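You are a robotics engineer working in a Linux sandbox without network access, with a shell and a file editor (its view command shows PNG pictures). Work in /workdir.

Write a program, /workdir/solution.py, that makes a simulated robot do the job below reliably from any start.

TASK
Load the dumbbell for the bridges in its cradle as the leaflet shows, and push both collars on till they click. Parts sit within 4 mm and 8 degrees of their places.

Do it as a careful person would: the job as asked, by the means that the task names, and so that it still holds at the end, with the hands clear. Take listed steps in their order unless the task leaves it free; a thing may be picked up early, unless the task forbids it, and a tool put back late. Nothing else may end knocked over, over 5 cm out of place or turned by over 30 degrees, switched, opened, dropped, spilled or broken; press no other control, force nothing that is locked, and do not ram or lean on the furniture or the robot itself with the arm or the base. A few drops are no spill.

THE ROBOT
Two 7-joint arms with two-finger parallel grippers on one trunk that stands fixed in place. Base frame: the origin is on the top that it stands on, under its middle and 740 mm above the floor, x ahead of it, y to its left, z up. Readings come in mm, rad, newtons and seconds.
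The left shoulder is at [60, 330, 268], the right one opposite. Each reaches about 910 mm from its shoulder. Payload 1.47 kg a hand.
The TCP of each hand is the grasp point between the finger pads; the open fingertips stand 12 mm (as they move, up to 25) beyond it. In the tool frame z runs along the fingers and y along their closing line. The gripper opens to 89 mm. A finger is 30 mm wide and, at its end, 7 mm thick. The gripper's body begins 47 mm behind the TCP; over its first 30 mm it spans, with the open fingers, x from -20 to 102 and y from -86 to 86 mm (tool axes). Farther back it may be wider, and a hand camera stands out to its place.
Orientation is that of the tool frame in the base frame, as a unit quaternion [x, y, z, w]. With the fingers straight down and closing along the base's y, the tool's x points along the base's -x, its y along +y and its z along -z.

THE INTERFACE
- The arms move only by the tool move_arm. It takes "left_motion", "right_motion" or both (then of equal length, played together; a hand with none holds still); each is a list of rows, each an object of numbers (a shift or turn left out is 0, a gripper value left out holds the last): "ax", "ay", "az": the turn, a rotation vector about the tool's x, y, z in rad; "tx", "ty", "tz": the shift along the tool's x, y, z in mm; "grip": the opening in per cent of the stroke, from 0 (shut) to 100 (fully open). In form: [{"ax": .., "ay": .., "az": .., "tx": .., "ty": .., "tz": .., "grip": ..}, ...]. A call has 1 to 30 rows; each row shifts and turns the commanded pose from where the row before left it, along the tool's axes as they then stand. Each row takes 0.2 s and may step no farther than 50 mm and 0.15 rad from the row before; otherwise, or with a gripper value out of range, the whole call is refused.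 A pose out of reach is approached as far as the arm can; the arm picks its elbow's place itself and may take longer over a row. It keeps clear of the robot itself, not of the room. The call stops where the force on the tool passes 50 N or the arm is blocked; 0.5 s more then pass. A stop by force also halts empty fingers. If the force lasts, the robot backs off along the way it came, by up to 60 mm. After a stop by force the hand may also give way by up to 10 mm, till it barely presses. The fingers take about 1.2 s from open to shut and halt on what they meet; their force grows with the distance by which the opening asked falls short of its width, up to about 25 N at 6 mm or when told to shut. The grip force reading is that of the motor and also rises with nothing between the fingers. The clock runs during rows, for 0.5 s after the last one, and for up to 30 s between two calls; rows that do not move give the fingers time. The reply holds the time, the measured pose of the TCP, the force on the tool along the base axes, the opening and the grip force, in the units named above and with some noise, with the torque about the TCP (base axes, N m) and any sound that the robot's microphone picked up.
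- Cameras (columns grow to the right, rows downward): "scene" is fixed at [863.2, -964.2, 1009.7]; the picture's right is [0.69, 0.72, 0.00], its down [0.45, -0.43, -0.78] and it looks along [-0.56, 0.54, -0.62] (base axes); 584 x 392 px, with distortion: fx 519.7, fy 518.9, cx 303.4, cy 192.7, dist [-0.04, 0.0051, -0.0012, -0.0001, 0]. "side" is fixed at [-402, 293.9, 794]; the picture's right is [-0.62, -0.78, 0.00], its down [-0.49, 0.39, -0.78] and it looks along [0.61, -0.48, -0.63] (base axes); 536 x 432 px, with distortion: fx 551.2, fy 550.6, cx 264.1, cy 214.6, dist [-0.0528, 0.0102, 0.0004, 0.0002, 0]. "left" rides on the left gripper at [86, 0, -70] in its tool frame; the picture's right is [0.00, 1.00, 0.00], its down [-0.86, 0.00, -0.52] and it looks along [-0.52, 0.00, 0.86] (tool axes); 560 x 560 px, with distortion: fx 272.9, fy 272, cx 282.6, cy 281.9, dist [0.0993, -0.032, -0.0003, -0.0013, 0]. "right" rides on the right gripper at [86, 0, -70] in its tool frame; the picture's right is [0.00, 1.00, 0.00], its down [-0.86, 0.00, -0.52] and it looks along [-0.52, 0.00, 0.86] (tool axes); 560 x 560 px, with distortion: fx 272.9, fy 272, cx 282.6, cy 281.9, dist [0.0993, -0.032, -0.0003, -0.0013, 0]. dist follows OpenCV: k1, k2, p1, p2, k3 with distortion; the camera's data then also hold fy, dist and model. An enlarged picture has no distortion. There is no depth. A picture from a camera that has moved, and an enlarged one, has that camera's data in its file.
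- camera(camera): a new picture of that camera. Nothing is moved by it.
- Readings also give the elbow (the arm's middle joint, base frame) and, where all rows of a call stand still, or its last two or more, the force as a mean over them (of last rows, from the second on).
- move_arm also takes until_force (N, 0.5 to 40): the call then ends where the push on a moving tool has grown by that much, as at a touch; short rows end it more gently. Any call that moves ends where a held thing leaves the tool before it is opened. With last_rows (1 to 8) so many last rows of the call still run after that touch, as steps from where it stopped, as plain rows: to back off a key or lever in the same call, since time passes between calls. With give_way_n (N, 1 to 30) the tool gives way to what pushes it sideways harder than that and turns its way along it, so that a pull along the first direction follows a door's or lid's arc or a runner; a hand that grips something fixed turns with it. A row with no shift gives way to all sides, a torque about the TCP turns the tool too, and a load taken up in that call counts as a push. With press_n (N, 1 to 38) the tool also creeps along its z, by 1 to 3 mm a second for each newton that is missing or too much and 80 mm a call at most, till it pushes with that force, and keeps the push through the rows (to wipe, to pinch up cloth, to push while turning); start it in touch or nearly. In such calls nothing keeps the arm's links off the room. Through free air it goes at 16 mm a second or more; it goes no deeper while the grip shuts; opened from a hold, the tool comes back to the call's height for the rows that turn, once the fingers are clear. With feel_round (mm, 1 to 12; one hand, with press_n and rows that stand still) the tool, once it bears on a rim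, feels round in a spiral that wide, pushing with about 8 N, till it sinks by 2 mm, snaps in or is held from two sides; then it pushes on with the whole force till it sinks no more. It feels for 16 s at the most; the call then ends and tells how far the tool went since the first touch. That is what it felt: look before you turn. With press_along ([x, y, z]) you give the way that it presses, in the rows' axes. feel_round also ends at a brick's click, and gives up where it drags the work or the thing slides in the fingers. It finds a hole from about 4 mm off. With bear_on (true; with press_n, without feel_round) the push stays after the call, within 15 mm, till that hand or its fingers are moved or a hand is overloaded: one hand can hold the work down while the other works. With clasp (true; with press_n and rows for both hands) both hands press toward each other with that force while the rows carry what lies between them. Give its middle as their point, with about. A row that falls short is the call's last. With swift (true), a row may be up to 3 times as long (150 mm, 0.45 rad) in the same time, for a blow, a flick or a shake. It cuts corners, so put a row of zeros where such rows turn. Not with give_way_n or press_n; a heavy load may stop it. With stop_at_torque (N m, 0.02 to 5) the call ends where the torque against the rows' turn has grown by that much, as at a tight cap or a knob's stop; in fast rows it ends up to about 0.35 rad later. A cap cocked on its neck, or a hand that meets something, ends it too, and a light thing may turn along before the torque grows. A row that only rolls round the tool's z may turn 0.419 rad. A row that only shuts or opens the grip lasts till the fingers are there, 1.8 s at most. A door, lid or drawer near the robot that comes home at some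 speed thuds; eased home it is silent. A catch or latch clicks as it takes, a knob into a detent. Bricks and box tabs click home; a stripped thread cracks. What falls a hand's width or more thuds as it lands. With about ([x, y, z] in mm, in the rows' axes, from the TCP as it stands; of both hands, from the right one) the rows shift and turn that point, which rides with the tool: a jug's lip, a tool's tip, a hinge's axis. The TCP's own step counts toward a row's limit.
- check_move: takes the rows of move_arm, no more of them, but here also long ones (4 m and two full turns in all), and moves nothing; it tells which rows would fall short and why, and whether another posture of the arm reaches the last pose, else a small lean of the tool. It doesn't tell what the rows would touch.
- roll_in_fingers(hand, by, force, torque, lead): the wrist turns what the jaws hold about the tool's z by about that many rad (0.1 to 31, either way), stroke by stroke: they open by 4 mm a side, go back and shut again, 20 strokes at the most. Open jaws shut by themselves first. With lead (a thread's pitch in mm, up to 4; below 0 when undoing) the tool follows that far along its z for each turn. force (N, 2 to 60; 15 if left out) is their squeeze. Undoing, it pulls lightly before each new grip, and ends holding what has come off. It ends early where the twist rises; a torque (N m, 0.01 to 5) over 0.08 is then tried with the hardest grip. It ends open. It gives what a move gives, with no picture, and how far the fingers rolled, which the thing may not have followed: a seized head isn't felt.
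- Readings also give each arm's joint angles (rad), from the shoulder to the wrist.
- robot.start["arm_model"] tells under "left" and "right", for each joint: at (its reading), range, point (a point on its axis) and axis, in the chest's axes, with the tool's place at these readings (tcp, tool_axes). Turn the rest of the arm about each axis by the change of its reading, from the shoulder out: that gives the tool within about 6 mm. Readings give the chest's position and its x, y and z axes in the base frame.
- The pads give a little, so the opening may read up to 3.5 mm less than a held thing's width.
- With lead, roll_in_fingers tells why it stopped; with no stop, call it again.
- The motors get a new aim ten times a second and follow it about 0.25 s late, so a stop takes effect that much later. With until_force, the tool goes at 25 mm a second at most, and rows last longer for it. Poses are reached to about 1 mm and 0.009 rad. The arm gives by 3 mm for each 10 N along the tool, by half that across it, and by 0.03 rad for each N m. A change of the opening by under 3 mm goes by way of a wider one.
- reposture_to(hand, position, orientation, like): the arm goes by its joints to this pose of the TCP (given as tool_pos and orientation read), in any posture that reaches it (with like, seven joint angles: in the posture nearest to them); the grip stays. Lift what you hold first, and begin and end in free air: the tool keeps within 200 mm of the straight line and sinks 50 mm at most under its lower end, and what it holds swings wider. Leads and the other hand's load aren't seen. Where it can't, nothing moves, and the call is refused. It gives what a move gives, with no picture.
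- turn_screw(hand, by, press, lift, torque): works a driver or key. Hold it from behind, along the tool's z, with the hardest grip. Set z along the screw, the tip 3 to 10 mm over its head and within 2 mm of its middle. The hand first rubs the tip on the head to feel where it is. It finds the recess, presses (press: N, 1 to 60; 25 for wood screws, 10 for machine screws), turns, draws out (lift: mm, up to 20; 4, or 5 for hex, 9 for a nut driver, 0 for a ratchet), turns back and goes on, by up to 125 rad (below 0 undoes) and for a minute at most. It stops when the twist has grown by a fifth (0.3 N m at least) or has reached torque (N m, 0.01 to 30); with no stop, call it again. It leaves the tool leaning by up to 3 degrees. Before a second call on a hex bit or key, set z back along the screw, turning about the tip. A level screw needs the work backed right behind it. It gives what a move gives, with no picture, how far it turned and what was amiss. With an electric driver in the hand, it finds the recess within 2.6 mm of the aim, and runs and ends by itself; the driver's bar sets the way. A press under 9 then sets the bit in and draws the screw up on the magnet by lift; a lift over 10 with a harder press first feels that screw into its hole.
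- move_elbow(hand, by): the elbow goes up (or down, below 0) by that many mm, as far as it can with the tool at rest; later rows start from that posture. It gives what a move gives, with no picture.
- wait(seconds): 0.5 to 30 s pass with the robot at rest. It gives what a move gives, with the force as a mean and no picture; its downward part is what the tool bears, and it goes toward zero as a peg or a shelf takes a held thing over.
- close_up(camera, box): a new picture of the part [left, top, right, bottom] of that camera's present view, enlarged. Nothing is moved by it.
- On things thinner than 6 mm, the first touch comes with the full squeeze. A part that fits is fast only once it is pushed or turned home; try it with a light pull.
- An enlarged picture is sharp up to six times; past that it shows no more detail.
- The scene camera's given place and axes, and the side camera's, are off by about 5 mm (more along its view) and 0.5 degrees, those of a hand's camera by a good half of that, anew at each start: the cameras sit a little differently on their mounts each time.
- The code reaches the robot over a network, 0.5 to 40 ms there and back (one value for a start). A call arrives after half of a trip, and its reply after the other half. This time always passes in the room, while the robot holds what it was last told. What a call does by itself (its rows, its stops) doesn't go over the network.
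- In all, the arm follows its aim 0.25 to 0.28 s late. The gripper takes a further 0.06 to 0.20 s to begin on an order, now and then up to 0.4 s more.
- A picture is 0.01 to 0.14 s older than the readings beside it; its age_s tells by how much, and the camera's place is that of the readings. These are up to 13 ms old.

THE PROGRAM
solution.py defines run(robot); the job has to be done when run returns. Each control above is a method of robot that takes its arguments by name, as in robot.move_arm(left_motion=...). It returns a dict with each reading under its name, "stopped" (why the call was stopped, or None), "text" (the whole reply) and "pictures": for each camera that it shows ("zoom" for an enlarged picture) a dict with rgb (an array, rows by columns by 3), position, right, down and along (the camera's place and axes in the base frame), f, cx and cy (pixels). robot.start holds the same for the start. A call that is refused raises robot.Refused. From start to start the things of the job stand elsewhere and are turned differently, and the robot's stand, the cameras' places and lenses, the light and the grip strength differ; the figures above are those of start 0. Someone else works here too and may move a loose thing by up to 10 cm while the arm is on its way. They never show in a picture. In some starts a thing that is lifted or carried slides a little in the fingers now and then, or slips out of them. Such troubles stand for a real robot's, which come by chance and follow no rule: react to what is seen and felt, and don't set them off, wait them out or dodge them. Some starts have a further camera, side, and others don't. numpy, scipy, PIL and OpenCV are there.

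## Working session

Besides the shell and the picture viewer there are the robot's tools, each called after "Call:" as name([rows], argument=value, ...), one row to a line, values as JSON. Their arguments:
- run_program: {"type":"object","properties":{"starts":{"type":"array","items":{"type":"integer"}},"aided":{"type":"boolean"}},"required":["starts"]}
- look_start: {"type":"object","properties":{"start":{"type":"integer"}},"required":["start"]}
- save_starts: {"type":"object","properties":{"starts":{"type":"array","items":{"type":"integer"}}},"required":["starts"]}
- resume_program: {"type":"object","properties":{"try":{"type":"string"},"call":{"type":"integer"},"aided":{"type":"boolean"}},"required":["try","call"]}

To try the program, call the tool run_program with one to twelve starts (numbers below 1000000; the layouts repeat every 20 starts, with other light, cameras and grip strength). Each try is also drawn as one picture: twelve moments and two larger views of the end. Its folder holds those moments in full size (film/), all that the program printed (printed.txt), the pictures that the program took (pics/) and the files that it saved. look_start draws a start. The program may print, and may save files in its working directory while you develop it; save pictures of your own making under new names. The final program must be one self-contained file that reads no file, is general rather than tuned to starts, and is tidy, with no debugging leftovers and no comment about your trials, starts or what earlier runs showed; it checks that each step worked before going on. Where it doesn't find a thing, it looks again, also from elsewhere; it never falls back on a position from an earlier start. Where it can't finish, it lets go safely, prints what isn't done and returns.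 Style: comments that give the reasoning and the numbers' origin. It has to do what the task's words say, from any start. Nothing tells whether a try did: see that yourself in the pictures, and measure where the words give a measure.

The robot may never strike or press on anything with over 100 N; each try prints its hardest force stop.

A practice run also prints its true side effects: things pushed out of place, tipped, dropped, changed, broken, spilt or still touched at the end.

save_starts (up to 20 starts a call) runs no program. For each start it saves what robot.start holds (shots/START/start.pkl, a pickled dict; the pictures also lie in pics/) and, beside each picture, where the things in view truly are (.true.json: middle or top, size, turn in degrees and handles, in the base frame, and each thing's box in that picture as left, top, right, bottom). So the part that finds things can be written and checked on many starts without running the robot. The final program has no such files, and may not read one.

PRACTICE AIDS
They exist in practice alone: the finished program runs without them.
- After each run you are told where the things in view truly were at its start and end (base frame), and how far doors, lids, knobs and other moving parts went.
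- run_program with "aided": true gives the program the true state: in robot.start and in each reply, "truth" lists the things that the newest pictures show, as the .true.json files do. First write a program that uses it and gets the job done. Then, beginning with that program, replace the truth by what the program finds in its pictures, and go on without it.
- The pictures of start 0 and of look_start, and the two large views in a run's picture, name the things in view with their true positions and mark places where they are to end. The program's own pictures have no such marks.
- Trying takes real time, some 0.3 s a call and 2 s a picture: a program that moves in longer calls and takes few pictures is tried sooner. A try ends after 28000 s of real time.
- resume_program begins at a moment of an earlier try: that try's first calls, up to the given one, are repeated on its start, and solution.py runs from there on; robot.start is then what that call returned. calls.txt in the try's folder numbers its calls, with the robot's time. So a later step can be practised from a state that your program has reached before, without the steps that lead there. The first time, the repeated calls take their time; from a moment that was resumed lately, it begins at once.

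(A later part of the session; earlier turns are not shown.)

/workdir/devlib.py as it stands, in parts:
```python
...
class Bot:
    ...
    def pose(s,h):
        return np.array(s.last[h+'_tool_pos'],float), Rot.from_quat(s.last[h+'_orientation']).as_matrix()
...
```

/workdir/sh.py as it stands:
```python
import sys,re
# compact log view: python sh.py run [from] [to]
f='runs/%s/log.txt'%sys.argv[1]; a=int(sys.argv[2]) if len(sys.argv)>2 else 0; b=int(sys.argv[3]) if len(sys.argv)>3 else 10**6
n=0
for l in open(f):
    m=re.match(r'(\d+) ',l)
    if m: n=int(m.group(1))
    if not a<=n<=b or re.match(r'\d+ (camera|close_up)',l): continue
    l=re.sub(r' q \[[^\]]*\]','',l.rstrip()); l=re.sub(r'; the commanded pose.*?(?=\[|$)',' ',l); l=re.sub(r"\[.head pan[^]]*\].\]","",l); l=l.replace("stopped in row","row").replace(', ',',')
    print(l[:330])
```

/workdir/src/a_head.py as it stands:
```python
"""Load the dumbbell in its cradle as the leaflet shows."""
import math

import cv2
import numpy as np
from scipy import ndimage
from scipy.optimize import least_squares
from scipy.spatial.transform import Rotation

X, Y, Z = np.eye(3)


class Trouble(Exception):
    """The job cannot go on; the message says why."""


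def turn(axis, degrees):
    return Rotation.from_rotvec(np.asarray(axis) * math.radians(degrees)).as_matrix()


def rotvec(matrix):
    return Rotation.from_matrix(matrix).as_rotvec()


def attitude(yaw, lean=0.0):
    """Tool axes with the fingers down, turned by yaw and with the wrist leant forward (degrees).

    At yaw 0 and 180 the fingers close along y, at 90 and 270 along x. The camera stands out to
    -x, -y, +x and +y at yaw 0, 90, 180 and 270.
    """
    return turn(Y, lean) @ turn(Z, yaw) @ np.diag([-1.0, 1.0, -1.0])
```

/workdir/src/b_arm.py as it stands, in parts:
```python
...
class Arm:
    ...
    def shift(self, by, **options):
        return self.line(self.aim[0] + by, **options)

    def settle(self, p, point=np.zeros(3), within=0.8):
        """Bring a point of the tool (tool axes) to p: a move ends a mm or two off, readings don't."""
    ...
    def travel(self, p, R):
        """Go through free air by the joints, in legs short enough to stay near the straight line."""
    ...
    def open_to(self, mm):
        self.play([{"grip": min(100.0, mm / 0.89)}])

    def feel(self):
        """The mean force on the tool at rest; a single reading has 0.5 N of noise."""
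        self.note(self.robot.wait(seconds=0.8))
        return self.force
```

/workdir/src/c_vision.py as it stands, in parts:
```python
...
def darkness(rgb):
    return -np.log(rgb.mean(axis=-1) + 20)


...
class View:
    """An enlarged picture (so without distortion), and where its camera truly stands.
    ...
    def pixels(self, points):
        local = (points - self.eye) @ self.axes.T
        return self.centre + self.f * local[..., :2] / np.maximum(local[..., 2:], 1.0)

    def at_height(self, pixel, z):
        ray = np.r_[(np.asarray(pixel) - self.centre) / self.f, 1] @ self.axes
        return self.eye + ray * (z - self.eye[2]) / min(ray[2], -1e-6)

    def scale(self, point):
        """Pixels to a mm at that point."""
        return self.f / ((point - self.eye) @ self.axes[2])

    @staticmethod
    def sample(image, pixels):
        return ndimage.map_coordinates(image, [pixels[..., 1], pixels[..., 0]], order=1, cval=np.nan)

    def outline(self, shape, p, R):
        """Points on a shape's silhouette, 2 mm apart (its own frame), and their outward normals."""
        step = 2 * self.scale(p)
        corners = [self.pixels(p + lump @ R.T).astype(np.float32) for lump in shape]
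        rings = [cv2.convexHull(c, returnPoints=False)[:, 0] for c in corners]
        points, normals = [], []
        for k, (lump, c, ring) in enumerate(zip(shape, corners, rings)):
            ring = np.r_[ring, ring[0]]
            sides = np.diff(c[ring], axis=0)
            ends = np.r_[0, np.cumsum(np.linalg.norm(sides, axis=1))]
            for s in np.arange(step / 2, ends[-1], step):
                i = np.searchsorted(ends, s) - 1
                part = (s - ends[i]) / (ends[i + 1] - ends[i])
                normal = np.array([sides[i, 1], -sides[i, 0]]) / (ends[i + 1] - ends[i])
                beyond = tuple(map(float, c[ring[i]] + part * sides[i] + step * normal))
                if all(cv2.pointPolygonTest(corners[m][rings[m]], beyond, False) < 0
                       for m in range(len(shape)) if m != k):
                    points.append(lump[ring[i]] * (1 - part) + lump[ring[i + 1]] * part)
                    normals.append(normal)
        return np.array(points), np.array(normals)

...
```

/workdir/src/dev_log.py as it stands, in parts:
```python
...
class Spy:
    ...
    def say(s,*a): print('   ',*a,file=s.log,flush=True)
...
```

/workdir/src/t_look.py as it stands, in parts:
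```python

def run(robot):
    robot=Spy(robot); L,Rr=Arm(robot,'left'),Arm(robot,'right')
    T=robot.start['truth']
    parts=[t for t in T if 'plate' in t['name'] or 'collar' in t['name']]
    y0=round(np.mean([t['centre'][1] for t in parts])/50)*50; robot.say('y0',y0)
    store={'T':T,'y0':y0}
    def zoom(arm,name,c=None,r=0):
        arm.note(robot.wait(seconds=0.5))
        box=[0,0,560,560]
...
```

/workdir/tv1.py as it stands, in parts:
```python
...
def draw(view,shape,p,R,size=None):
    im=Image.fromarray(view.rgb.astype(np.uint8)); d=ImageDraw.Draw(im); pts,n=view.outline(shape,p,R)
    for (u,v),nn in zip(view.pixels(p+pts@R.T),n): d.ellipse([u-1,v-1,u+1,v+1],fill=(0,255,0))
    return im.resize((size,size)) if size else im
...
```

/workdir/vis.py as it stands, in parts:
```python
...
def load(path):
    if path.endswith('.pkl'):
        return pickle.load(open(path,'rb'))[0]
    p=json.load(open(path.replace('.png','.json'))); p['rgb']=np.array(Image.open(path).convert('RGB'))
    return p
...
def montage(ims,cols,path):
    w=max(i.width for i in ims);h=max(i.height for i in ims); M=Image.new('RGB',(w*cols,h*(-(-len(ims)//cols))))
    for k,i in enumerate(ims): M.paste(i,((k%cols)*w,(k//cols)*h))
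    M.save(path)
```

View /workdir/runs/003_start1/leaf_a.png

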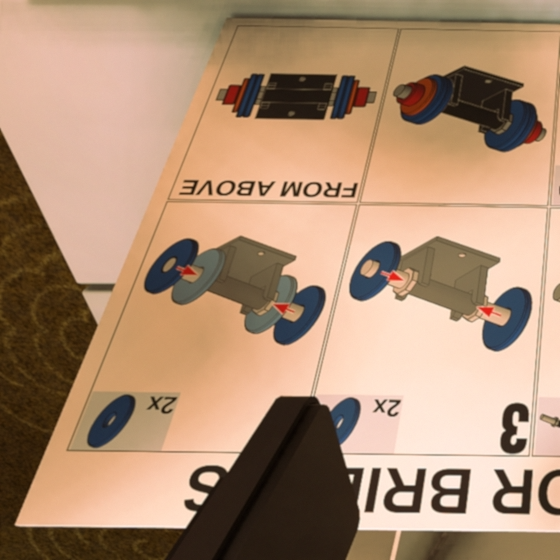

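View /workdir/runs/003_start1/leaf_b.png

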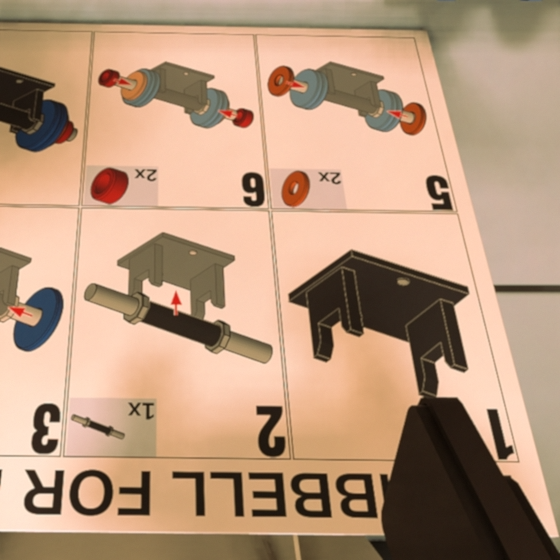

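Call:
run_program(starts=[1], aided=true)

```text
start 1: the program ran to its end; ended at 482 s after 325 calls; force stops 0; side effects: none; picture: runs/014_start1/film.png
truly, at the start (base frame, mm): dumbbell bar middle [240.0, -74.0, 20.0], turned 178.0 degrees; large weight plate middle [248.0, 136.0, 53.0], turned 180.0 degrees; large weight plate middle [248.0, 182.0, 53.0], turned 180.0 degrees; small weight plate middle [247.0, 228.0, 43.0], turned 180.0 degrees; large weight plate middle [247.0, -236.0, 53.0], turned 180.0 degrees; large weight plate middle [247.0, -282.0, 53.0], turned 180.0 degrees; small weight plate middle [243.0, -328.0, 43.0], turned 0.0 degrees; lock collar middle [243.0, 274.0, 37.0], turned 180.0 degrees; lock collar middle [243.0, -374.0, 37.0], turned 0.0 degrees; leaflet middle [415.0, -61.0, 133.0], turned -91.0 degrees
truly, at the end (base frame, mm): dumbbell bar middle [124.0, -50.0, 62.0], turned -180.0 degrees; large weight plate middle [124.0, 20.0, 60.0], turned 180.0 degrees; large weight plate middle [124.0, 31.0, 60.0], turned 180.0 degrees; small weight plate middle [124.0, 41.0, 60.0], turned 180.0 degrees; large weight plate middle [124.0, -121.0, 60.0], turned -180.0 degrees; large weight plate middle [124.0, -132.0, 60.0], turned -180.0 degrees; small weight plate middle [124.0, -142.0, 61.0], turned -180.0 degrees; lock collar middle [124.0, 57.0, 62.0], turned 0.0 degrees; lock collar middle [124.0, -158.0, 62.0], turned -180.0 degrees; leaflet middle [415.0, -61.0, 133.0], turned -91.0 degrees
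calls 325 maxW 370
```

```bash
cd /workdir; grep FIT runs/014_start1/log.txt | cut -c1-200; cat > sv.py <<'E'
# python sv.py RUN [who|indices...] : draw saved views with the fitted outline
exec(open('src/a_head.py').read()+open('src/c_vision.py').read()+open('src/d_hand.py').read().split('class Hand')[0])
exec(open('tv1.py').read().split("if __name__")[0].split('\n',1)[1])
def views(run):
    V=pickle.load(open('runs/%s/views.pkl'%run,'rb'))
    for v in V: v['pic']['rgb']=cv2.imdecode(v['pic']['rgb'],1)
    return V
if __name__=='__main__':
    V=views(sys.argv[1]); sel=sys.argv[2:]; ims=[]
    for i,v in enumerate(V):
        if str(i) in sel or v.get('who') in sel:
            w=View(v['pic'],v['mount']); im=draw(w,v['shape'],v['p'],v['R']) if 'who' in v else Image.fromarray(v['pic']['rgb'])
            ImageDraw.Draw(im).text((4,4),'%d %s'%(i,v.get('who')),fill=(255,255,0)); ims.append(im)
    n=len(ims); ims=[i.resize((560,560) if n<=6 else (400,400)) for i in ims]; montage(ims,min(n,3) if n<=6 else 4,'tmp/a.png')
E
python sv.py 014_start1 bar_in_hand part_in_hand
```

```text
    FIT find_cradle v0 [125.82 -45.09   0.  ] moved [-0.18 -1.09  0.  ] rot [ 0.    0.   -0.13] share 0.80 [('dumbbell', [240.0, -74.0, 20.0])]
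    FIT calibrate v3 [124.7  -49.92   0.  ] moved [-1.12 -4.83  0.  ] rot [ 0.   0.  -0.1] share 0.92 [('dumbbell', [240.0, -74.0, 20.0])]
    FIT calibrate v6 [124.07 -49.92   0.  ] moved [-1.75 -4.83  0.  ] rot [0.   0.   0.05] share 0.92 [('dumbbell', [240.0, -74.0, 20.0])]
    FIT find_bar v7 [241.52 -73.93  20.5 ] moved [-1.86  0.05  0.  ] rot [ 0.    0.   -1.86] share 0.88 [('dumbbell', [240.0, -74.0, 20.0])]
    FIT find_bar v8 [240.52 -74.52  20.5 ] moved [-1.   -0.59  0.  ] rot [ 0.    0.   -1.95] share 0.84 [('dumbbell', [240.0, -74.0, 20.0])]
    FIT bar_in_hand v9 [240.85 -75.52  21.37] moved [ 0.28 -1.    0.87] rot [-0.08  0.24 -2.11] share 0.42 [('dumbbell', [241.0, -74.0, 20.0])]
    FIT bar_in_hand v10 [126.39 -52.75 109.89] moved [ 2.07 -3.79  6.55] rot [ 0.24 10.14 -0.24] share 0.34 [('dumbbell', [124.0, -49.0, 103.0])]
    FIT find_part v12 [248.47 136.85  53.18] moved [-0.13  6.81  0.18] rot [ 1.1   0.   -0.53] share 0.86 [('large', [248.0, 136.0, 53.0])]
    FIT part_in_hand v13 [123.9   96.48  61.75] moved [-0.24 -0.71  0.4 ] rot [-0.54 -0.    0.76] share 0.96 [('large', [124.0, 97.0, 61.0])]
    FIT find_part v15 [ 247.63 -235.88   53.13] moved [ 0.52 -5.54  0.13] rot [0.22 0.   0.13] share 1.00 [('large', [247.0, -236.0, 53.0])]
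    FIT part_in_hand v16 [ 124.73 -196.63   61.69] moved [-0.66 -0.74 -0.12] rot [-0.78 -0.    0.8 ] share 0.97 [('large', [125.0, -196.0, 61.0])]
    FIT find_part v18 [ 247.37 -281.79   53.2 ] moved [-1.54 -2.47  0.2 ] rot [ 0.21  0.   -0.02] share 1.00 [('large', [247.0, -282.0, 53.0])]
    FIT part_in_hand v19 [ 124.51 -196.35   61.01] moved [ 0.33 -0.25  0.01] rot [-0.1  -0.    0.29] share 0.94 [('large', [124.0, -196.0, 61.0])]
    FIT find_part v21 [248.37 182.04  53.46] moved [0.02 1.54 0.46] rot [ 0.08  0.   -0.21] share 1.00 [('large', [248.0, 182.0, 53.0])]
    FIT part_in_hand v22 [123.3   96.23  61.02] moved [-0.14  0.02 -0.25] rot [-0.33 -0.    0.58] share 0.96 [('large', [123.0, 96.0, 61.0])]
    FIT find_part v24 [248.49 227.97  44.25] moved [-1.15 -1.65  1.25] rot [-0.05 -0.   -0.18] share 0.99 [('small', [247.0, 228.0, 43.0])]
    FIT part_in_hand v25 [123.12  97.23  60.68] moved [-0.94 -0.17 -0.11] rot [-0.4  -0.    0.19] share 0.94 [('small', [122.0, 97.0, 60.0])]
    FIT find_part v27 [ 244.15 -327.62   44.41] moved [-1.22  1.54  1.41] rot [ 0.44  0.   -0.33] share 0.98 [('small', [243.0, -328.0, 43.0])]
    FIT part_in_hand v28 [ 124.53 -196.41   61.76] moved [0.12 0.39 0.01] rot [0.05 0.   0.26] share 0.83 [('small', [124.0, -196.0, 61.0])]
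    FIT find_part v30 [ 242.68 -373.34   36.29] moved [-0.52  1.76 -0.71] rot [ 2.53  0.   -0.06] share 0.84 [('lock', [243.0, -374.0, 37.0])]
    FIT part_in_hand v31 [ 123.64 -197.34   61.38] moved [-0.54  1.22 -0.71] rot [-2.08 -0.    1.47] share 0.64 [('lock', [124.0, -199.0, 63.0])]
    FIT find_part v33 [243.55 273.78  36.13] moved [-0.82 -1.83 -0.87] rot [-1.59 -0.    0.08] share 0.81 [('lock', [243.0, 274.0, 37.0])]
    FIT part_in_hand v34 [123.92  97.98  62.32] moved [-0.42 -0.78  0.14] rot [ 1.49  0.   -0.1 ] share 0.66 [('lock', [125.0, 99.0, 63.0])]
```

View /workdir/tmp/a.png

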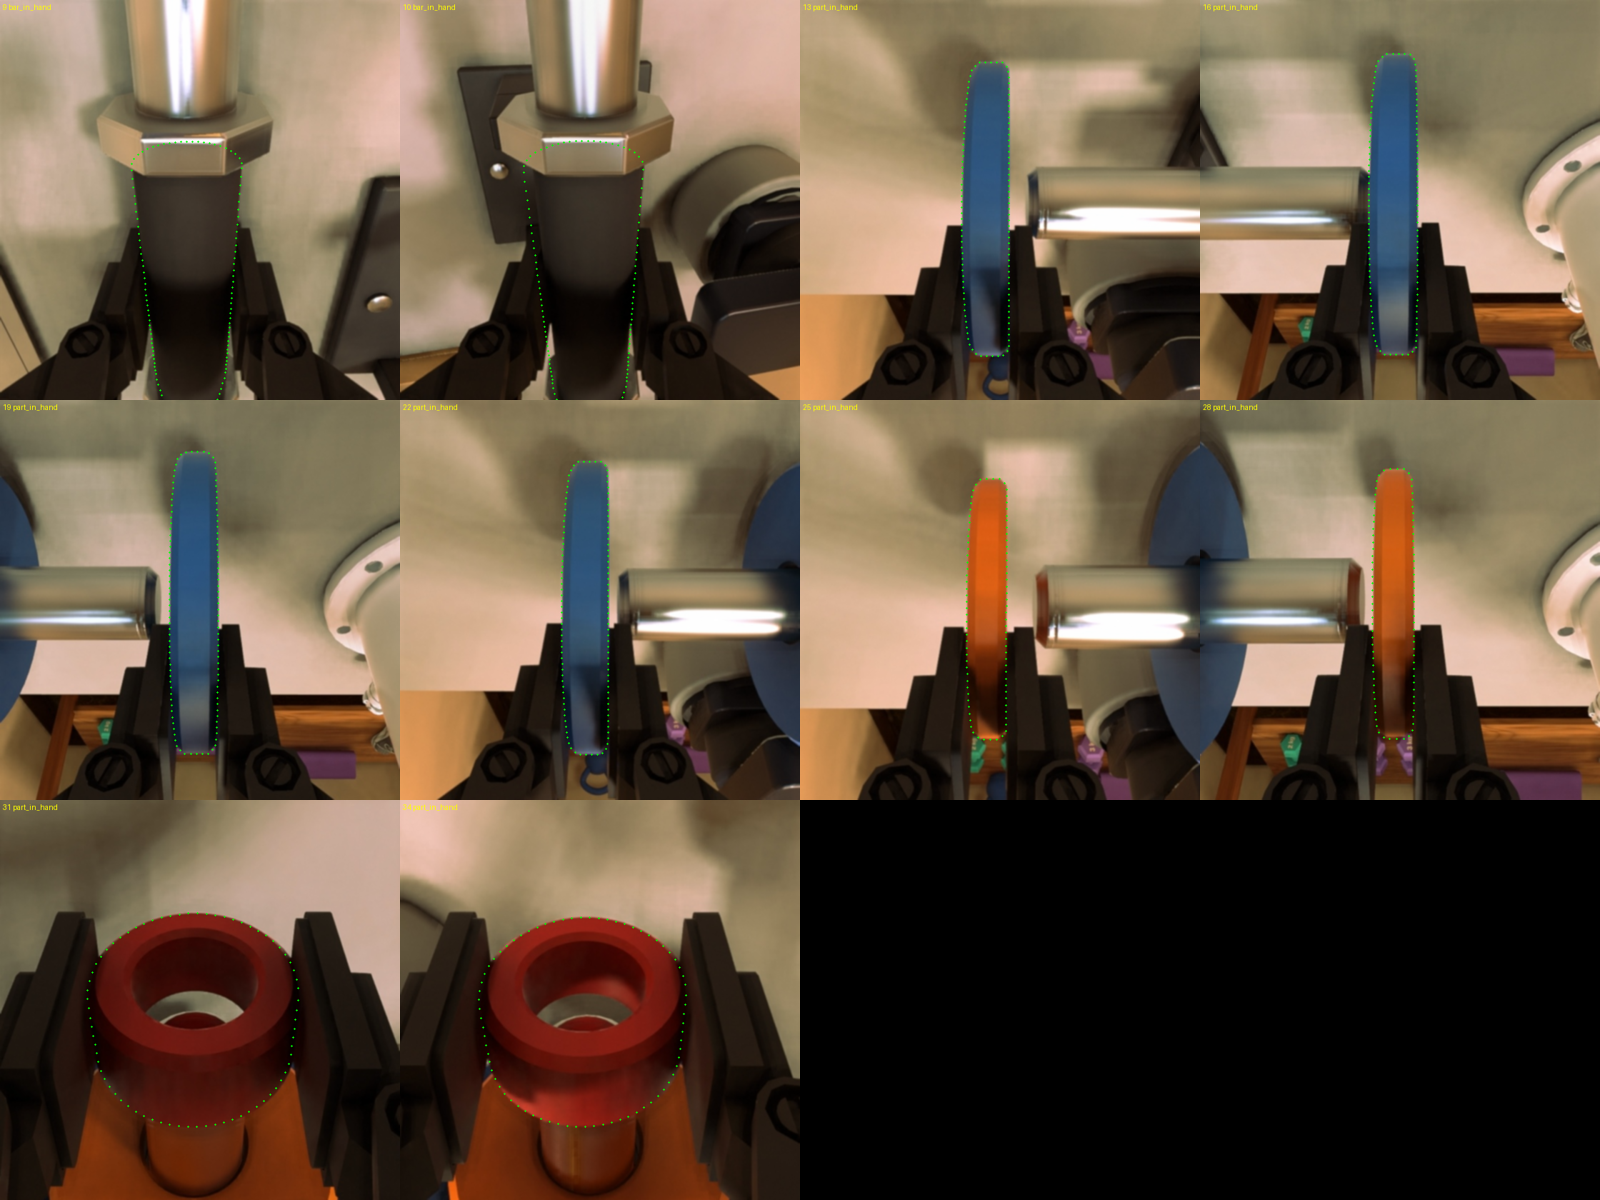

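View /workdir/runs/014_start1/film.png

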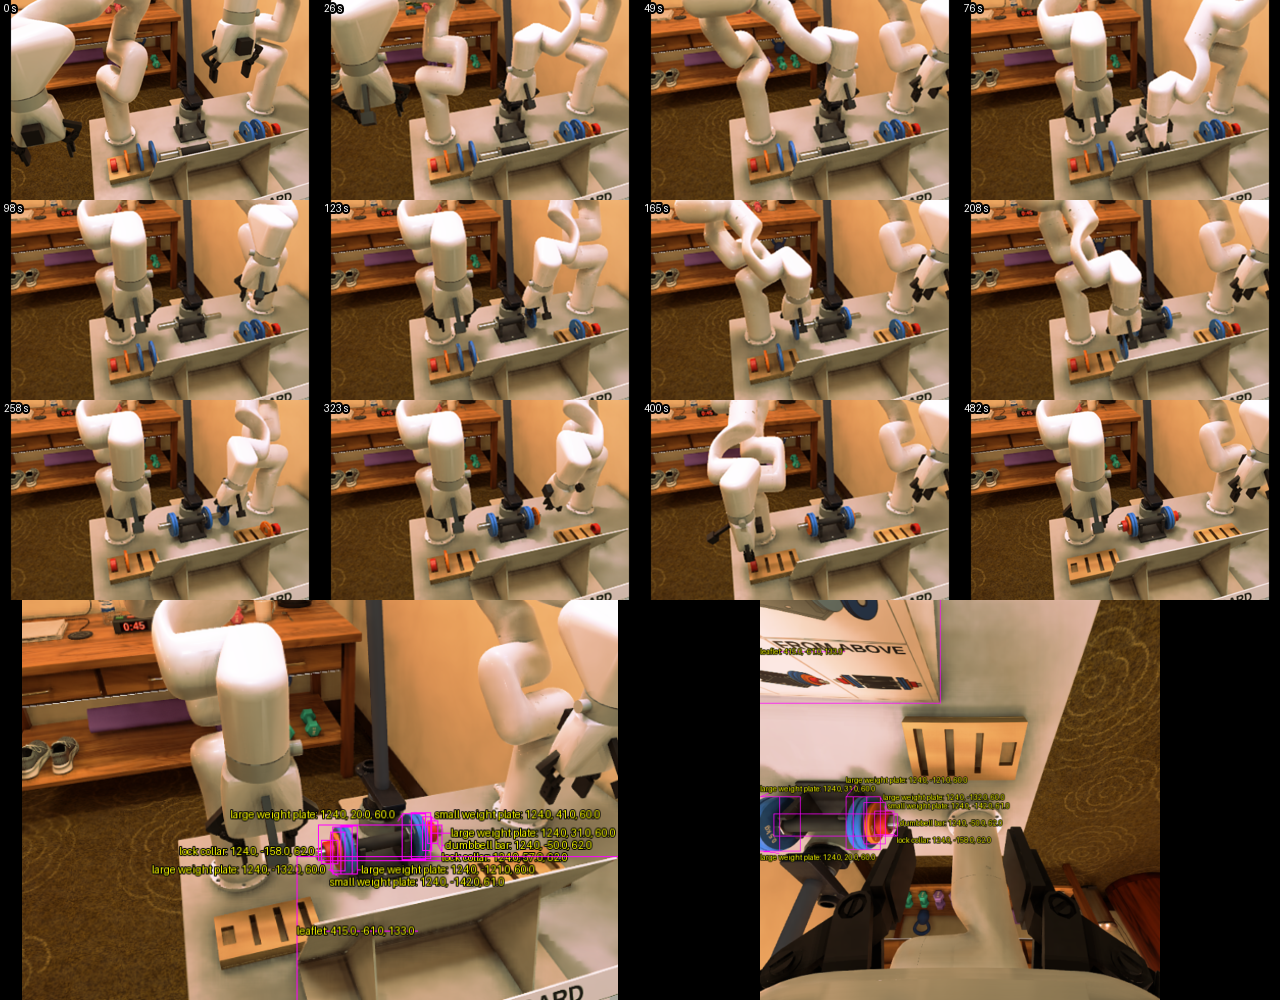

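```bash
cd /workdir; python sh.py 014_start1 40 100 | cut -c1-200; echo ...; python sh.py 014_start1 278 325 | cut -c1-220
```

```text
40 64s wait l [239.5,-49.8,330.4] F [1.1,0.0,0.7] M [-0.02,0.01,0.02] w 51.8 W370
    FIT find_bar v7 [241.52 -73.93  20.5 ] moved [-1.86  0.05  0.  ] rot [ 0.    0.   -1.86] share 0.88 [('dumbbell',[240.0,-74.0,20.0])]
42 70s repo l [240.2,-61.3,239.7] F [-0.1,-0.4,0.8] M [0.01,-0.01,0.03] w 51.8 W352
      changed [('leaflet',671,-50,133,90,0)]
43 71s repo l [241.4,-74.1,150.7] F [0.1,-0.5,0.4] M [-0.02,-0.01,0.0] w 51.8 W314
44 72s wait l [241.6,-74.2,150.8] F [0.0,-0.6,-0.2] M [-0.03,-0.02,-0.02] w 51.8 W314
    FIT find_bar v8 [240.52 -74.52  20.5 ] moved [-1.   -0.59  0.  ] rot [ 0.    0.   -1.95] share 0.84 [('dumbbell',[240.0,-74.0,20.0])]
46 74s move l [241.2,-74.7,70.8] F [0.3,0.3,1.0] M [0.01,0.0,0.0] w 51.8 W275
47 76s move l [240.7,-74.5,29.3] F [0.5,0.0,0.0] M [0.02,0.02,0.02] w 51.8 W252
48 78s move l [240.6,-74.6,29.5] F [-0.5,-0.3,-0.1] M [0.2,-0.03,0.08] w 29.4 W252
      changed [('dumbbell',241,-74,20,135,90)]
49 79s wait l [240.8,-74.5,29.4] F [-0.7,0.0,-0.1] M [-0.48,-0.03,0.03] w 29.4 W252
    FIT bar_in_hand v9 [240.85 -75.52  21.37] moved [ 0.28 -1.    0.87] rot [-0.08  0.24 -2.11] share 0.42 [('dumbbell',[241.0,-74.0,20.0])]
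      changed [('dumbbell',240,-73,104,94,90)]
51 82s move l [240.3,-73.6,113.4] F [0.1,0.7,-6.6] M [0.01,-0.03,0.01] w 29.4 W298
      changed [('dumbbell',124,-49,103,177,90)]
52 84s move l [125.9,-49.1,112.2] F [-0.6,-0.2,-7.2] M [0.01,-0.04,-0.01] w 29.4 W316
53 85s wait l [126.2,-49.4,112.2] F [0.5,0.3,-6.5] M [0.04,-0.01,-0.05] w 29.4 W316
    FIT bar_in_hand v10 [126.39 -52.75 109.89] moved [ 2.07 -3.79  6.55] rot [ 0.24 10.14 -0.24] share 0.34 [('dumbbell',[124.0,-49.0,103.0])]
55 87s wait l [126.2,-49.4,112.2] F [-0.5,0.0,-6.7] M [0.01,0.01,-0.02] w 29.4 W316
      changed [('dumbbell',125,-49,62,178,90)]
56 90s move l [126.2,-49.6,70.6] F [-0.5,-0.7,-4.8] M [-0.08,0.02,-0.03] w 29.4 W288 row 12 (left hand): UNTIL 
57 91s wait l [126.4,-49.8,70.6] F [0.1,-0.4,-6.3] M [-0.03,0.01,-0.03] w 29.4 W288
      changed [('dumbbell',125,-50,62,180,90)]
58 92s move l [126.3,-50.1,70.8] F [-1.5,0.1,-0.2] M [-0.04,-0.05,0.01] w 42.0 W289
59 94s move l [144.7,-49.8,178.9] F [-1.0,0.1,0.6] M [-0.02,0.0,0.01] w 42.0 W349
60 97s repo l [196.7,33.5,205.8] F [-0.3,0.3,0.4] M [-0.02,0.03,0.03] w 42.0 W348
61 98s repo l [248.4,116.6,232.8] F [0.1,0.4,0.1] M [0.01,0.02,0.0] w 42.0 W343
62 99s repo l [299.6,200.4,259.5] F [0.3,0.6,-0.1] M [0.0,0.0,0.0] w 42.0 W346
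63 100s move l [299.5,200.3,259.4] F [-0.5,0.2,-0.4] M [-0.02,0.02,0.0] w 30.2 W346
64 101s repo l [299.5,200.3,259.4] F [0.9,0.1,-0.1] M [0.03,0.0,-0.01] w 30.2 W346
65 102s wait l [299.5,200.2,259.4] F [-0.2,-0.2,0.1] M [0.02,-0.01,0.01] w 30.2 W346
67 104s repo l [263.8,130.2,170.5] F [-0.8,0.6,0.3] M [-0.01,-0.02,-0.01] w 30.2 W342
68 105s wait l [264.3,130.0,170.2] F [0.0,-0.1,0.9] M [0.02,0.02,0.0] w 30.2 W341
    FIT find_part v12 [248.47 136.85  53.18] moved [-0.13  6.81  0.18] rot [ 1.1   0.   -0.53] share 0.86 [('large',[248.0,136.0,53.0])]
70 106s move l [257.1,137.1,135.7] F [0.1,0.1,0.5] M [-0.01,-0.01,0.01] w 30.2 W340
71 108s move l [248.1,136.4,97.1] F [-0.2,0.3,-0.3] M [0.01,-0.01,-0.04] w 30.2 W337
72 110s move l [248.0,136.3,97.0] F [0.7,-0.1,-0.2] M [-0.03,0.0,0.0] w 10.6 W337
      changed [('large',247,137,85,-171,89)]
73 111s move l [248.2,137.7,129.5] F [0.1,-0.1,-4.1] M [0.0,0.03,0.02] w 10.6 W343
      changed [('large',248,97,86,-170,89)]
74 112s move l [248.2,96.7,129.8] F [-0.6,0.2,-5.0] M [0.02,0.0,-0.01] w 10.6 W336
      changed [('large',123,97,61,-177,90)]
75 116s move l [128.0,97.1,105.0] F [-0.8,-0.4,-5.1] M [0.0,-0.03,0.01] w 10.6 W366
      changed [('large',124,97,61,-177,90)]
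76 117s wait l [128.4,96.9,105.2] F [0.1,0.5,-5.4] M [-0.01,0.0,0.04] w 10.6 W366
    FIT part_in_hand v13 [123.9   96.48  61.75] moved [-0.24 -0.71  0.4 ] rot [-0.54 -0.    0.76] share 0.96 [('large',[124.0,97.0,61.0])]
      changed [('large',123,92,61,-177,90)]
78 118s move l [128.4,92.1,104.5] F [-0.4,0.1,-4.6] M [-0.01,-0.03,0.0] w 10.6 W363
79 119s wait l [128.3,92.4,104.5] F [-0.4,0.3,-3.9] M [0.04,0.01,0.01] w 10.6 W363
      changed [('large',123,40,61,-177,90)]
80 123s move l [127.8,40.3,104.8] F [0.3,-0.1,-5.1] M [-0.01,-0.02,0.01] w 10.6 W331
81 125s wait l [127.8,40.3,104.9] F [0.0,-0.3,-5.9] M [0.0,-0.02,-0.02] w 10.6 W332
      changed [('large',124,39,61,-179,90)]
82 126s move l [127.7,40.0,105.2] F [-0.1,0.5,0.0] M [0.0,-0.01,-0.03] w 18.9 W331
83 128s move l [146.8,39.3,162.3] F [0.4,0.0,0.2] M [0.01,-0.01,0.01] w 18.9 W349
84 130s repo l [166.7,70.3,151.5] F [-0.9,-0.5,-1.4] M [0.04,0.0,-0.02] w 18.9 W361
85 132s move l [166.8,70.3,151.5] F [-0.3,-0.4,-0.2] M [-0.01,0.05,0.0] w 33.8 W361
86 133s move l [144.3,71.1,104.8] F [-0.3,-0.4,0.0] M [-0.01,0.0,-0.02] w 33.8 W351
87 133s move l [145.1,69.6,106.4] F [-0.2,0.1,0.5] M [0.02,0.02,0.01] w 33.8 W351
88 134s move l [145.0,69.7,106.3] F [0.0,0.1,-1.1] M [0.01,-0.01,0.03] w 33.8 W351
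89 136s move l [130.5,70.4,74.5] F [-0.9,-0.1,0.5] M [0.0,-0.01,0.02] w 33.8 W340
      changed [('dumbbell',124,-52,62,180,90),('large',124,19,61,174,91)]
90 140s move l [131.3,39.7,74.6] F [0.5,1.5,0.1] M [-0.04,-0.03,-0.01] w 33.8 W329 row 14 (left hand): UNTIL 
91 141s move l [131.3,48.0,74.7] F [0.1,0.1,-0.2] M [-0.03,0.0,-0.05] w 33.8 W332
92 142s move l [170.0,48.5,156.5] F [0.6,0.3,0.1] M [-0.02,-0.02,-0.02] w 33.8 W355
93 145s repo l [234.3,124.2,208.4] F [-0.5,0.3,0.6] M [0.01,0.0,-0.01] w 33.8 W346
94 146s repo l [299.9,200.2,260.6] F [-0.2,0.5,0.8] M [0.0,0.0,-0.01] w 33.8 W346
95 148s move r [300.4,-295.7,260.3] F [0.5,1.0,-0.5] M [-0.02,0.0,-0.03] w 30.0 W346
96 149s repo r [299.3,-299.7,260.1] F [-0.8,-0.5,-0.6] M [0.0,-0.01,0.02] w 30.0 W346
97 150s wait r [299.4,-299.6,260.0] F [-0.1,-0.4,0.3] M [0.0,-0.02,0.02] w 30.0 W346
99 152s repo r [262.6,-230.4,170.3] F [0.7,0.0,-0.1] M [0.0,-0.02,0.04] w 30.0 W346
100 153s wait r [262.7,-230.7,170.4] F [-0.6,-0.2,0.3] M [0.02,-0.02,0.02] w 30.0 W346
...
278 414s move r [131.0,-204.4,76.7] F [-0.4,-0.3,-0.2] M [0.0,-0.02,0.0] w 42.7 W346
      changed [('lock',124,-199,63,-180,90)]
279 415s wait r [130.9,-204.3,76.6] F [0.0,0.0,0.6] M [-0.01,0.0,0.01] w 42.7 W346
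    FIT part_in_hand v31 [ 123.64 -197.34   61.38] moved [-0.54  1.22 -0.71] rot [-2.08 -0.    1.47] share 0.64 [('lock',[124.0,-199.0,63.0])]
      changed [('lock',124,-197,63,-180,90)]
281 416s move r [130.3,-202.0,76.4] F [-0.6,0.0,0.2] M [0.0,0.01,0.07] w 42.7 W346
      changed [('lock',124,-198,63,-180,90)]
282 417s move r [130.8,-203.0,76.4] F [-0.8,0.0,-0.7] M [-0.02,-0.03,0.0] w 42.7 W346
283 418s wait r [130.9,-202.8,76.5] F [0.8,0.5,-0.3] M [0.01,-0.01,0.0] w 42.7 W346
      changed [('large',124,30,60,-180,90),('lock',125,-170,62,-179,90)]
284 420s move r [131.7,-175.4,75.9] F [-2.4,-0.8,-2.2] M [-0.03,0.0,0.05] w 42.7 W346
      changed [('large',125,-133,60,-180,90),('small',125,-143,61,-180,90)]
285 422s wait r [131.8,-175.2,75.9] F [-3.0,-0.6,-1.7] M [-0.01,0.03,0.0] w 42.7 W346
      changed [('dumbbell',124,-50,62,180,90),('large',124,20,60,180,90),('large',124,31,60,180,90),('small',124,41,60,180,90),('large',124,-121,60,180,90),('large',124,-132,60,180,90),('small',124,-142,61,-180,90),('loc
286 424s move r [130.6,-163.0,75.2] F [1.5,-10.8,-0.7] M [0.0,-0.02,-0.07] w 42.7 W346  ['heard: snap']
287 426s wait r [130.6,-163.0,75.2] F [1.3,-9.6,0.0] M [-0.07,-0.01,-0.1] w 42.7 W346
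      changed [('large',124,-121,61,-180,90),('large',124,-132,61,-180,90),('lock',125,-158,62,-180,90)]
288 427s move r [131.0,-163.1,75.2] F [2.1,0.5,-4.1] M [-0.08,0.02,0.01] w 42.7 W346 row 5 (right hand): UNTIL 
289 428s wait r [131.0,-163.1,75.2] F [1.3,1.1,-4.6] M [-0.03,0.03,0.01] w 42.7 W346
      changed [('large',124,-121,60,-180,90),('large',124,-132,60,-180,90),('small',125,-142,61,-180,90)]
290 430s move r [131.0,-163.1,75.1] F [1.3,-0.7,-0.2] M [-0.02,0.01,-0.03] w 55.8 W346
291 432s move r [178.4,-162.5,176.5] F [-0.3,-0.4,-0.6] M [-0.03,0.03,-0.03] w 55.8 W346
292 434s repo r [238.5,-231.4,217.4] F [-1.1,-0.2,0.4] M [0.0,-0.01,0.01] w 55.8 W346
293 436s repo r [299.3,-300.0,259.6] F [0.3,-0.2,0.3] M [-0.01,0.0,-0.01] w 55.8 W346
294 438s move l [299.4,200.1,259.7] F [-0.1,-0.4,0.6] M [0.0,0.0,0.0] w 56.1 W346
295 438s repo l [299.4,200.1,259.7] F [-1.0,-0.6,-0.6] M [0.01,-0.02,0.0] w 56.1 W346
296 440s wait l [299.4,200.1,259.7] F [-0.5,0.8,-0.4] M [-0.02,0.0,0.0] w 56.1 W346
298 442s repo l [277.0,240.5,194.1] F [0.2,0.6,-0.1] M [-0.02,0.02,0.02] w 56.1 W338
299 443s repo l [254.0,281.1,127.4] F [-0.1,0.1,0.3] M [0.01,0.02,0.02] w 56.1 W339
300 444s wait l [254.2,281.3,127.7] F [0.3,0.2,0.1] M [0.01,-0.01,0.01] w 56.1 W339
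    FIT find_part v33 [243.55 273.78  36.13] moved [-0.82 -1.83 -0.87] rot [-1.59 -0.    0.08] share 0.81 [('lock',[243.0,274.0,37.0])]
302 446s move l [249.7,279.0,90.8] F [0.0,-0.7,0.2] M [-0.02,0.01,0.03] w 56.1 W344
303 446s move l [249.4,280.0,92.3] F [-0.6,0.5,0.6] M [-0.03,-0.01,0.0] w 56.1 W344
304 448s move l [244.8,280.9,52.7] F [0.0,-0.8,-0.1] M [-0.02,0.02,0.03] w 56.1 W354
      changed [('lock',244,274,37,180,90)]
305 450s move l [245.3,280.7,52.6] F [-0.4,0.0,-0.7] M [-0.03,0.05,0.01] w 42.9 W354
      changed [('lock',243,273,65,-180,90)]
306 452s move l [244.6,279.9,80.5] F [-1.0,-1.0,-0.9] M [0.0,0.03,-0.04] w 42.9 W352
      changed [('lock',223,103,64,-1,90)]
307 455s move l [226.6,109.4,79.6] F [0.3,0.1,-0.1] M [0.03,0.02,0.02] w 42.9 W340
      changed [('lock',125,99,63,0,90)]
308 458s move l [131.3,105.7,77.2] F [-0.6,-0.3,1.1] M [-0.02,-0.02,0.0] w 42.9 W351
309 459s wait l [131.2,105.8,77.2] F [0.6,-0.3,0.4] M [0.01,0.0,0.03] w 42.9 W351
    FIT part_in_hand v34 [123.92  97.98  62.32] moved [-0.42 -0.78  0.14] rot [ 1.49  0.   -0.1 ] share 0.66 [('lock',[125.0,99.0,63.0])]
      changed [('lock',125,97,63,0,90)]
311 460s move l [131.6,103.5,77.3] F [0.4,-0.2,-0.8] M [-0.03,-0.03,-0.02] w 42.9 W349
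312 461s move l [131.7,103.7,77.3] F [-0.1,0.0,0.0] M [-0.01,0.0,-0.01] w 42.9 W350
      changed [('lock',125,98,62,0,90)]
313 462s move l [131.8,104.7,75.9] F [0.5,0.1,-0.4] M [0.03,-0.01,-0.02] w 42.9 W349
      changed [('lock',125,97,62,0,90)]
314 462s move l [131.6,103.7,75.9] F [-0.2,0.7,-0.1] M [0.01,0.01,0.0] w 42.9 W349
315 464s wait l [131.6,103.8,75.9] F [-1.1,-0.7,-0.1] M [-0.02,0.0,0.03] w 42.9 W349
      changed [('lock',124,69,61,0,90)]
316 466s move l [130.4,75.3,75.5] F [0.4,-0.2,0.1] M [-0.01,0.03,0.0] w 42.9 W338
317 468s wait l [130.5,75.5,75.5] F [0.0,-0.4,-0.3] M [-0.02,-0.04,0.02] w 42.9 W338
      changed [('small',124,-142,61,-180,90),('lock',124,57,62,0,90)]
318 470s move l [130.7,64.1,75.7] F [-1.2,9.7,3.2] M [-0.06,-0.02,0.08] w 42.9 W333  ['heard: snap']
319 471s wait l [130.8,64.1,75.7] F [-0.2,8.7,4.1] M [0.02,0.01,-0.05] w 42.9 W333
      changed [('lock',124,-158,62,-180,90)]
320 473s move l [130.8,64.2,75.7] F [-0.1,0.1,-0.5] M [0.07,0.07,0.03] w 42.9 W334 row 5 (left hand): UNTIL 
321 474s wait l [130.8,64.2,75.7] F [0.7,0.6,0.0] M [0.06,0.0,0.01] w 42.9 W334
322 476s move l [130.8,64.2,75.6] F [0.4,0.2,0.6] M [0.03,-0.02,0.03] w 55.6 W334
323 478s move l [177.5,64.7,176.6] F [0.0,0.0,0.0] M [-0.02,-0.01,-0.01] w 55.6 W358
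324 480s repo l [238.4,132.1,217.6] F [0.4,-0.2,-0.2] M [-0.01,0.01,0.01] w 55.6 W342
325 482s repo l [299.8,200.3,260.3] F [0.0,-0.1,-0.3] M [0.01,0.0,-0.02] w 55.6 W347
```

```bash
cd /workdir; python - <<'E'
s=open('src/e_job.py').read()
def between(a,b,new):
    global s
    i=s.index(a); j=s.index(b,i); s=s[:i]+new+s[j:]
between("    def bar_in_hand","    def seat_bar",'''    @staticmethod
    def bar_in_hand(hand, held):
        """The bar's middle in the tool's axes, from where the handle meets the nearer flange.

        The pads fix all but its slide along its length, which is the tool's x.
        """
        corner = held + [55, 0, -BAR_HEIGHT]
        view = hand.look(hand.where(corner), 35)
        line = corner + np.outer(np.arange(-15, 15.1, 0.25), X)
        shade = np.mean([view.sample(darkness(view.rgb), view.pixels(hand.p + (line + y * Y) @ hand.R.T))
                         for y in range(-5, 6)], axis=0)
        fall = np.nan_to_num(shade[:-6] - shade[6:])
        if fall.max() < 0.2:
            return held
        return held + line[np.flatnonzero(fall > 0.9 * fall.max()) + 3].mean(axis=0) - corner

''')
between("        self.bar_in_hand(hand, held)\n        self.carry(hand, 30, hand.aim","        hand.open_to(42)",'''        if abs(self.bar_in_hand(hand, held)[0]) > 6:
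            raise Again("the handle is not gripped in its middle")
        self.carry(hand, 30, hand.aim[0] + 85 * Z, step=10)
        R = self.pose(90, 10)  # leaning keeps the wrist off the mast behind the cradle
        for aside in (0, 3, -3, 6, -6):  # if it stops high, a flange has landed on an upright
            over = self.on_axis(hand, aside) + 42 * Z
            self.carry(hand, 30, over - R @ held, R)
            held = self.bar_in_hand(hand, held)
            hand.settle(over, held)
            hand.shift(-52 * Z, step=4, touch=6)
            self.check_hold(hand, 30)
            if hand.where(held)[2] < AXIS_HEIGHT + 5:
                break
            hand.shift(20 * Z)
        else:
            raise Trouble("the bar does not go down into the cradle")
''')
between("        hand.travel(p + over, R)\n        view","    def pick(",'''        for _ in range(3):  # till the camera is in the part's own plane, and sees it edge-on
            hand.travel(p + over, R)
            view = hand.look(p, part.radius + 25)
            seen, _, share = fit([view], part.shape, part.shade, p, self.axes, [8, 8, 4, 1, 0, 3],
                                 [9, 5, 3, 1.5, 1.5])
            if share > 0.7 and np.linalg.norm(seen - p) < 4:
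                return seen
            if share < 0.4:
                break
            p = seen
        raise Again(f"the {part.name} does not stand where it seemed to")

    def part_in_hand(self, hand, part, held):
        """The part's middle in the tool's axes, as the camera sees it now: it may have slid."""
        p = hand.where(held)
        view = hand.look(p, part.radius + 22)
        seen, _, share = fit([view], part.shape, part.shade, p, self.axes, [8, 4, 8, 1, 0, 1],
                             [10, 6, 3, 1.5, 1.5])
        # The fingers hide some of it, so a small change is more likely an error than a slide.
        if share < 0.5 or np.linalg.norm(seen - p) < 2:
            return held
        return hand.R.T @ (seen - hand.p) * [1, 0, 1]

''')
s=s.replace('''            self.part_in_hand(hand, part, held)
            before''','''            held = self.part_in_hand(hand, part, held)
            before''').replace('''- part.half - 3:
                return
''','''- part.half - 3:
                return held
''').replace("        self.thread(hand, part, held, width, stop)\n","        held = self.thread(hand, part, held, width, stop)\n")
s=s.replace("home - PLAY - 1.5 + reach","home - PLAY - 4 + reach")
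between("        self.thread(hand, part, held, width, home + 10)","        hand.open_to(56)",'''        held = self.thread(hand, part, held, width, home + 10)
        self.lock(hand, held, home)
''')
s=s.replace('''    # ------------------------------------------------------------------------- the whole
''','''    def lock(self, hand, held, home):
        """Push the held collar till it clicks and the bar is in the cradle's middle; then try it."""
        outward = hand.side * self.axes[:, 1]
        clicked = False
        for _ in range(3):
            for _ in range(6):
                gap = self.along(hand, held) - home
                if clicked and gap < 0.5 or hand.feel() @ outward > 22:
                    break
                hand.shift(-(max(gap, 0) + 1) * outward, step=1.5, touch=20)
                clicked = clicked or "heard" in hand.text
            hand.shift(0.15 * max(hand.feel() @ outward, 0) * outward)  # the arm gives 0.15 mm a N
            if not hand.shift(8 * outward, step=1.5, touch=5) and clicked:
                return
        raise Trouble("the collar does not click")

    # ------------------------------------------------------------------------- the whole
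''')
open('src/e_job.py','w').write(s)
t=open('src/dev_tail.py').read()
t=t.replace("def run(robot):","""_bih=Job.bar_in_hand
def bih(hand,held):
    out=_bih(hand,held); SPY.say('BARHELD',held,out,hand.where(out),[t['centre'] for t in SPY.truth or [] if 'bar' in t['name']]); return out
Job.bar_in_hand=staticmethod(bih)
def run(robot):""")
open('src/dev_tail.py','w').write(t)
E
./mk.sh
```

```text
824 solution.py
```

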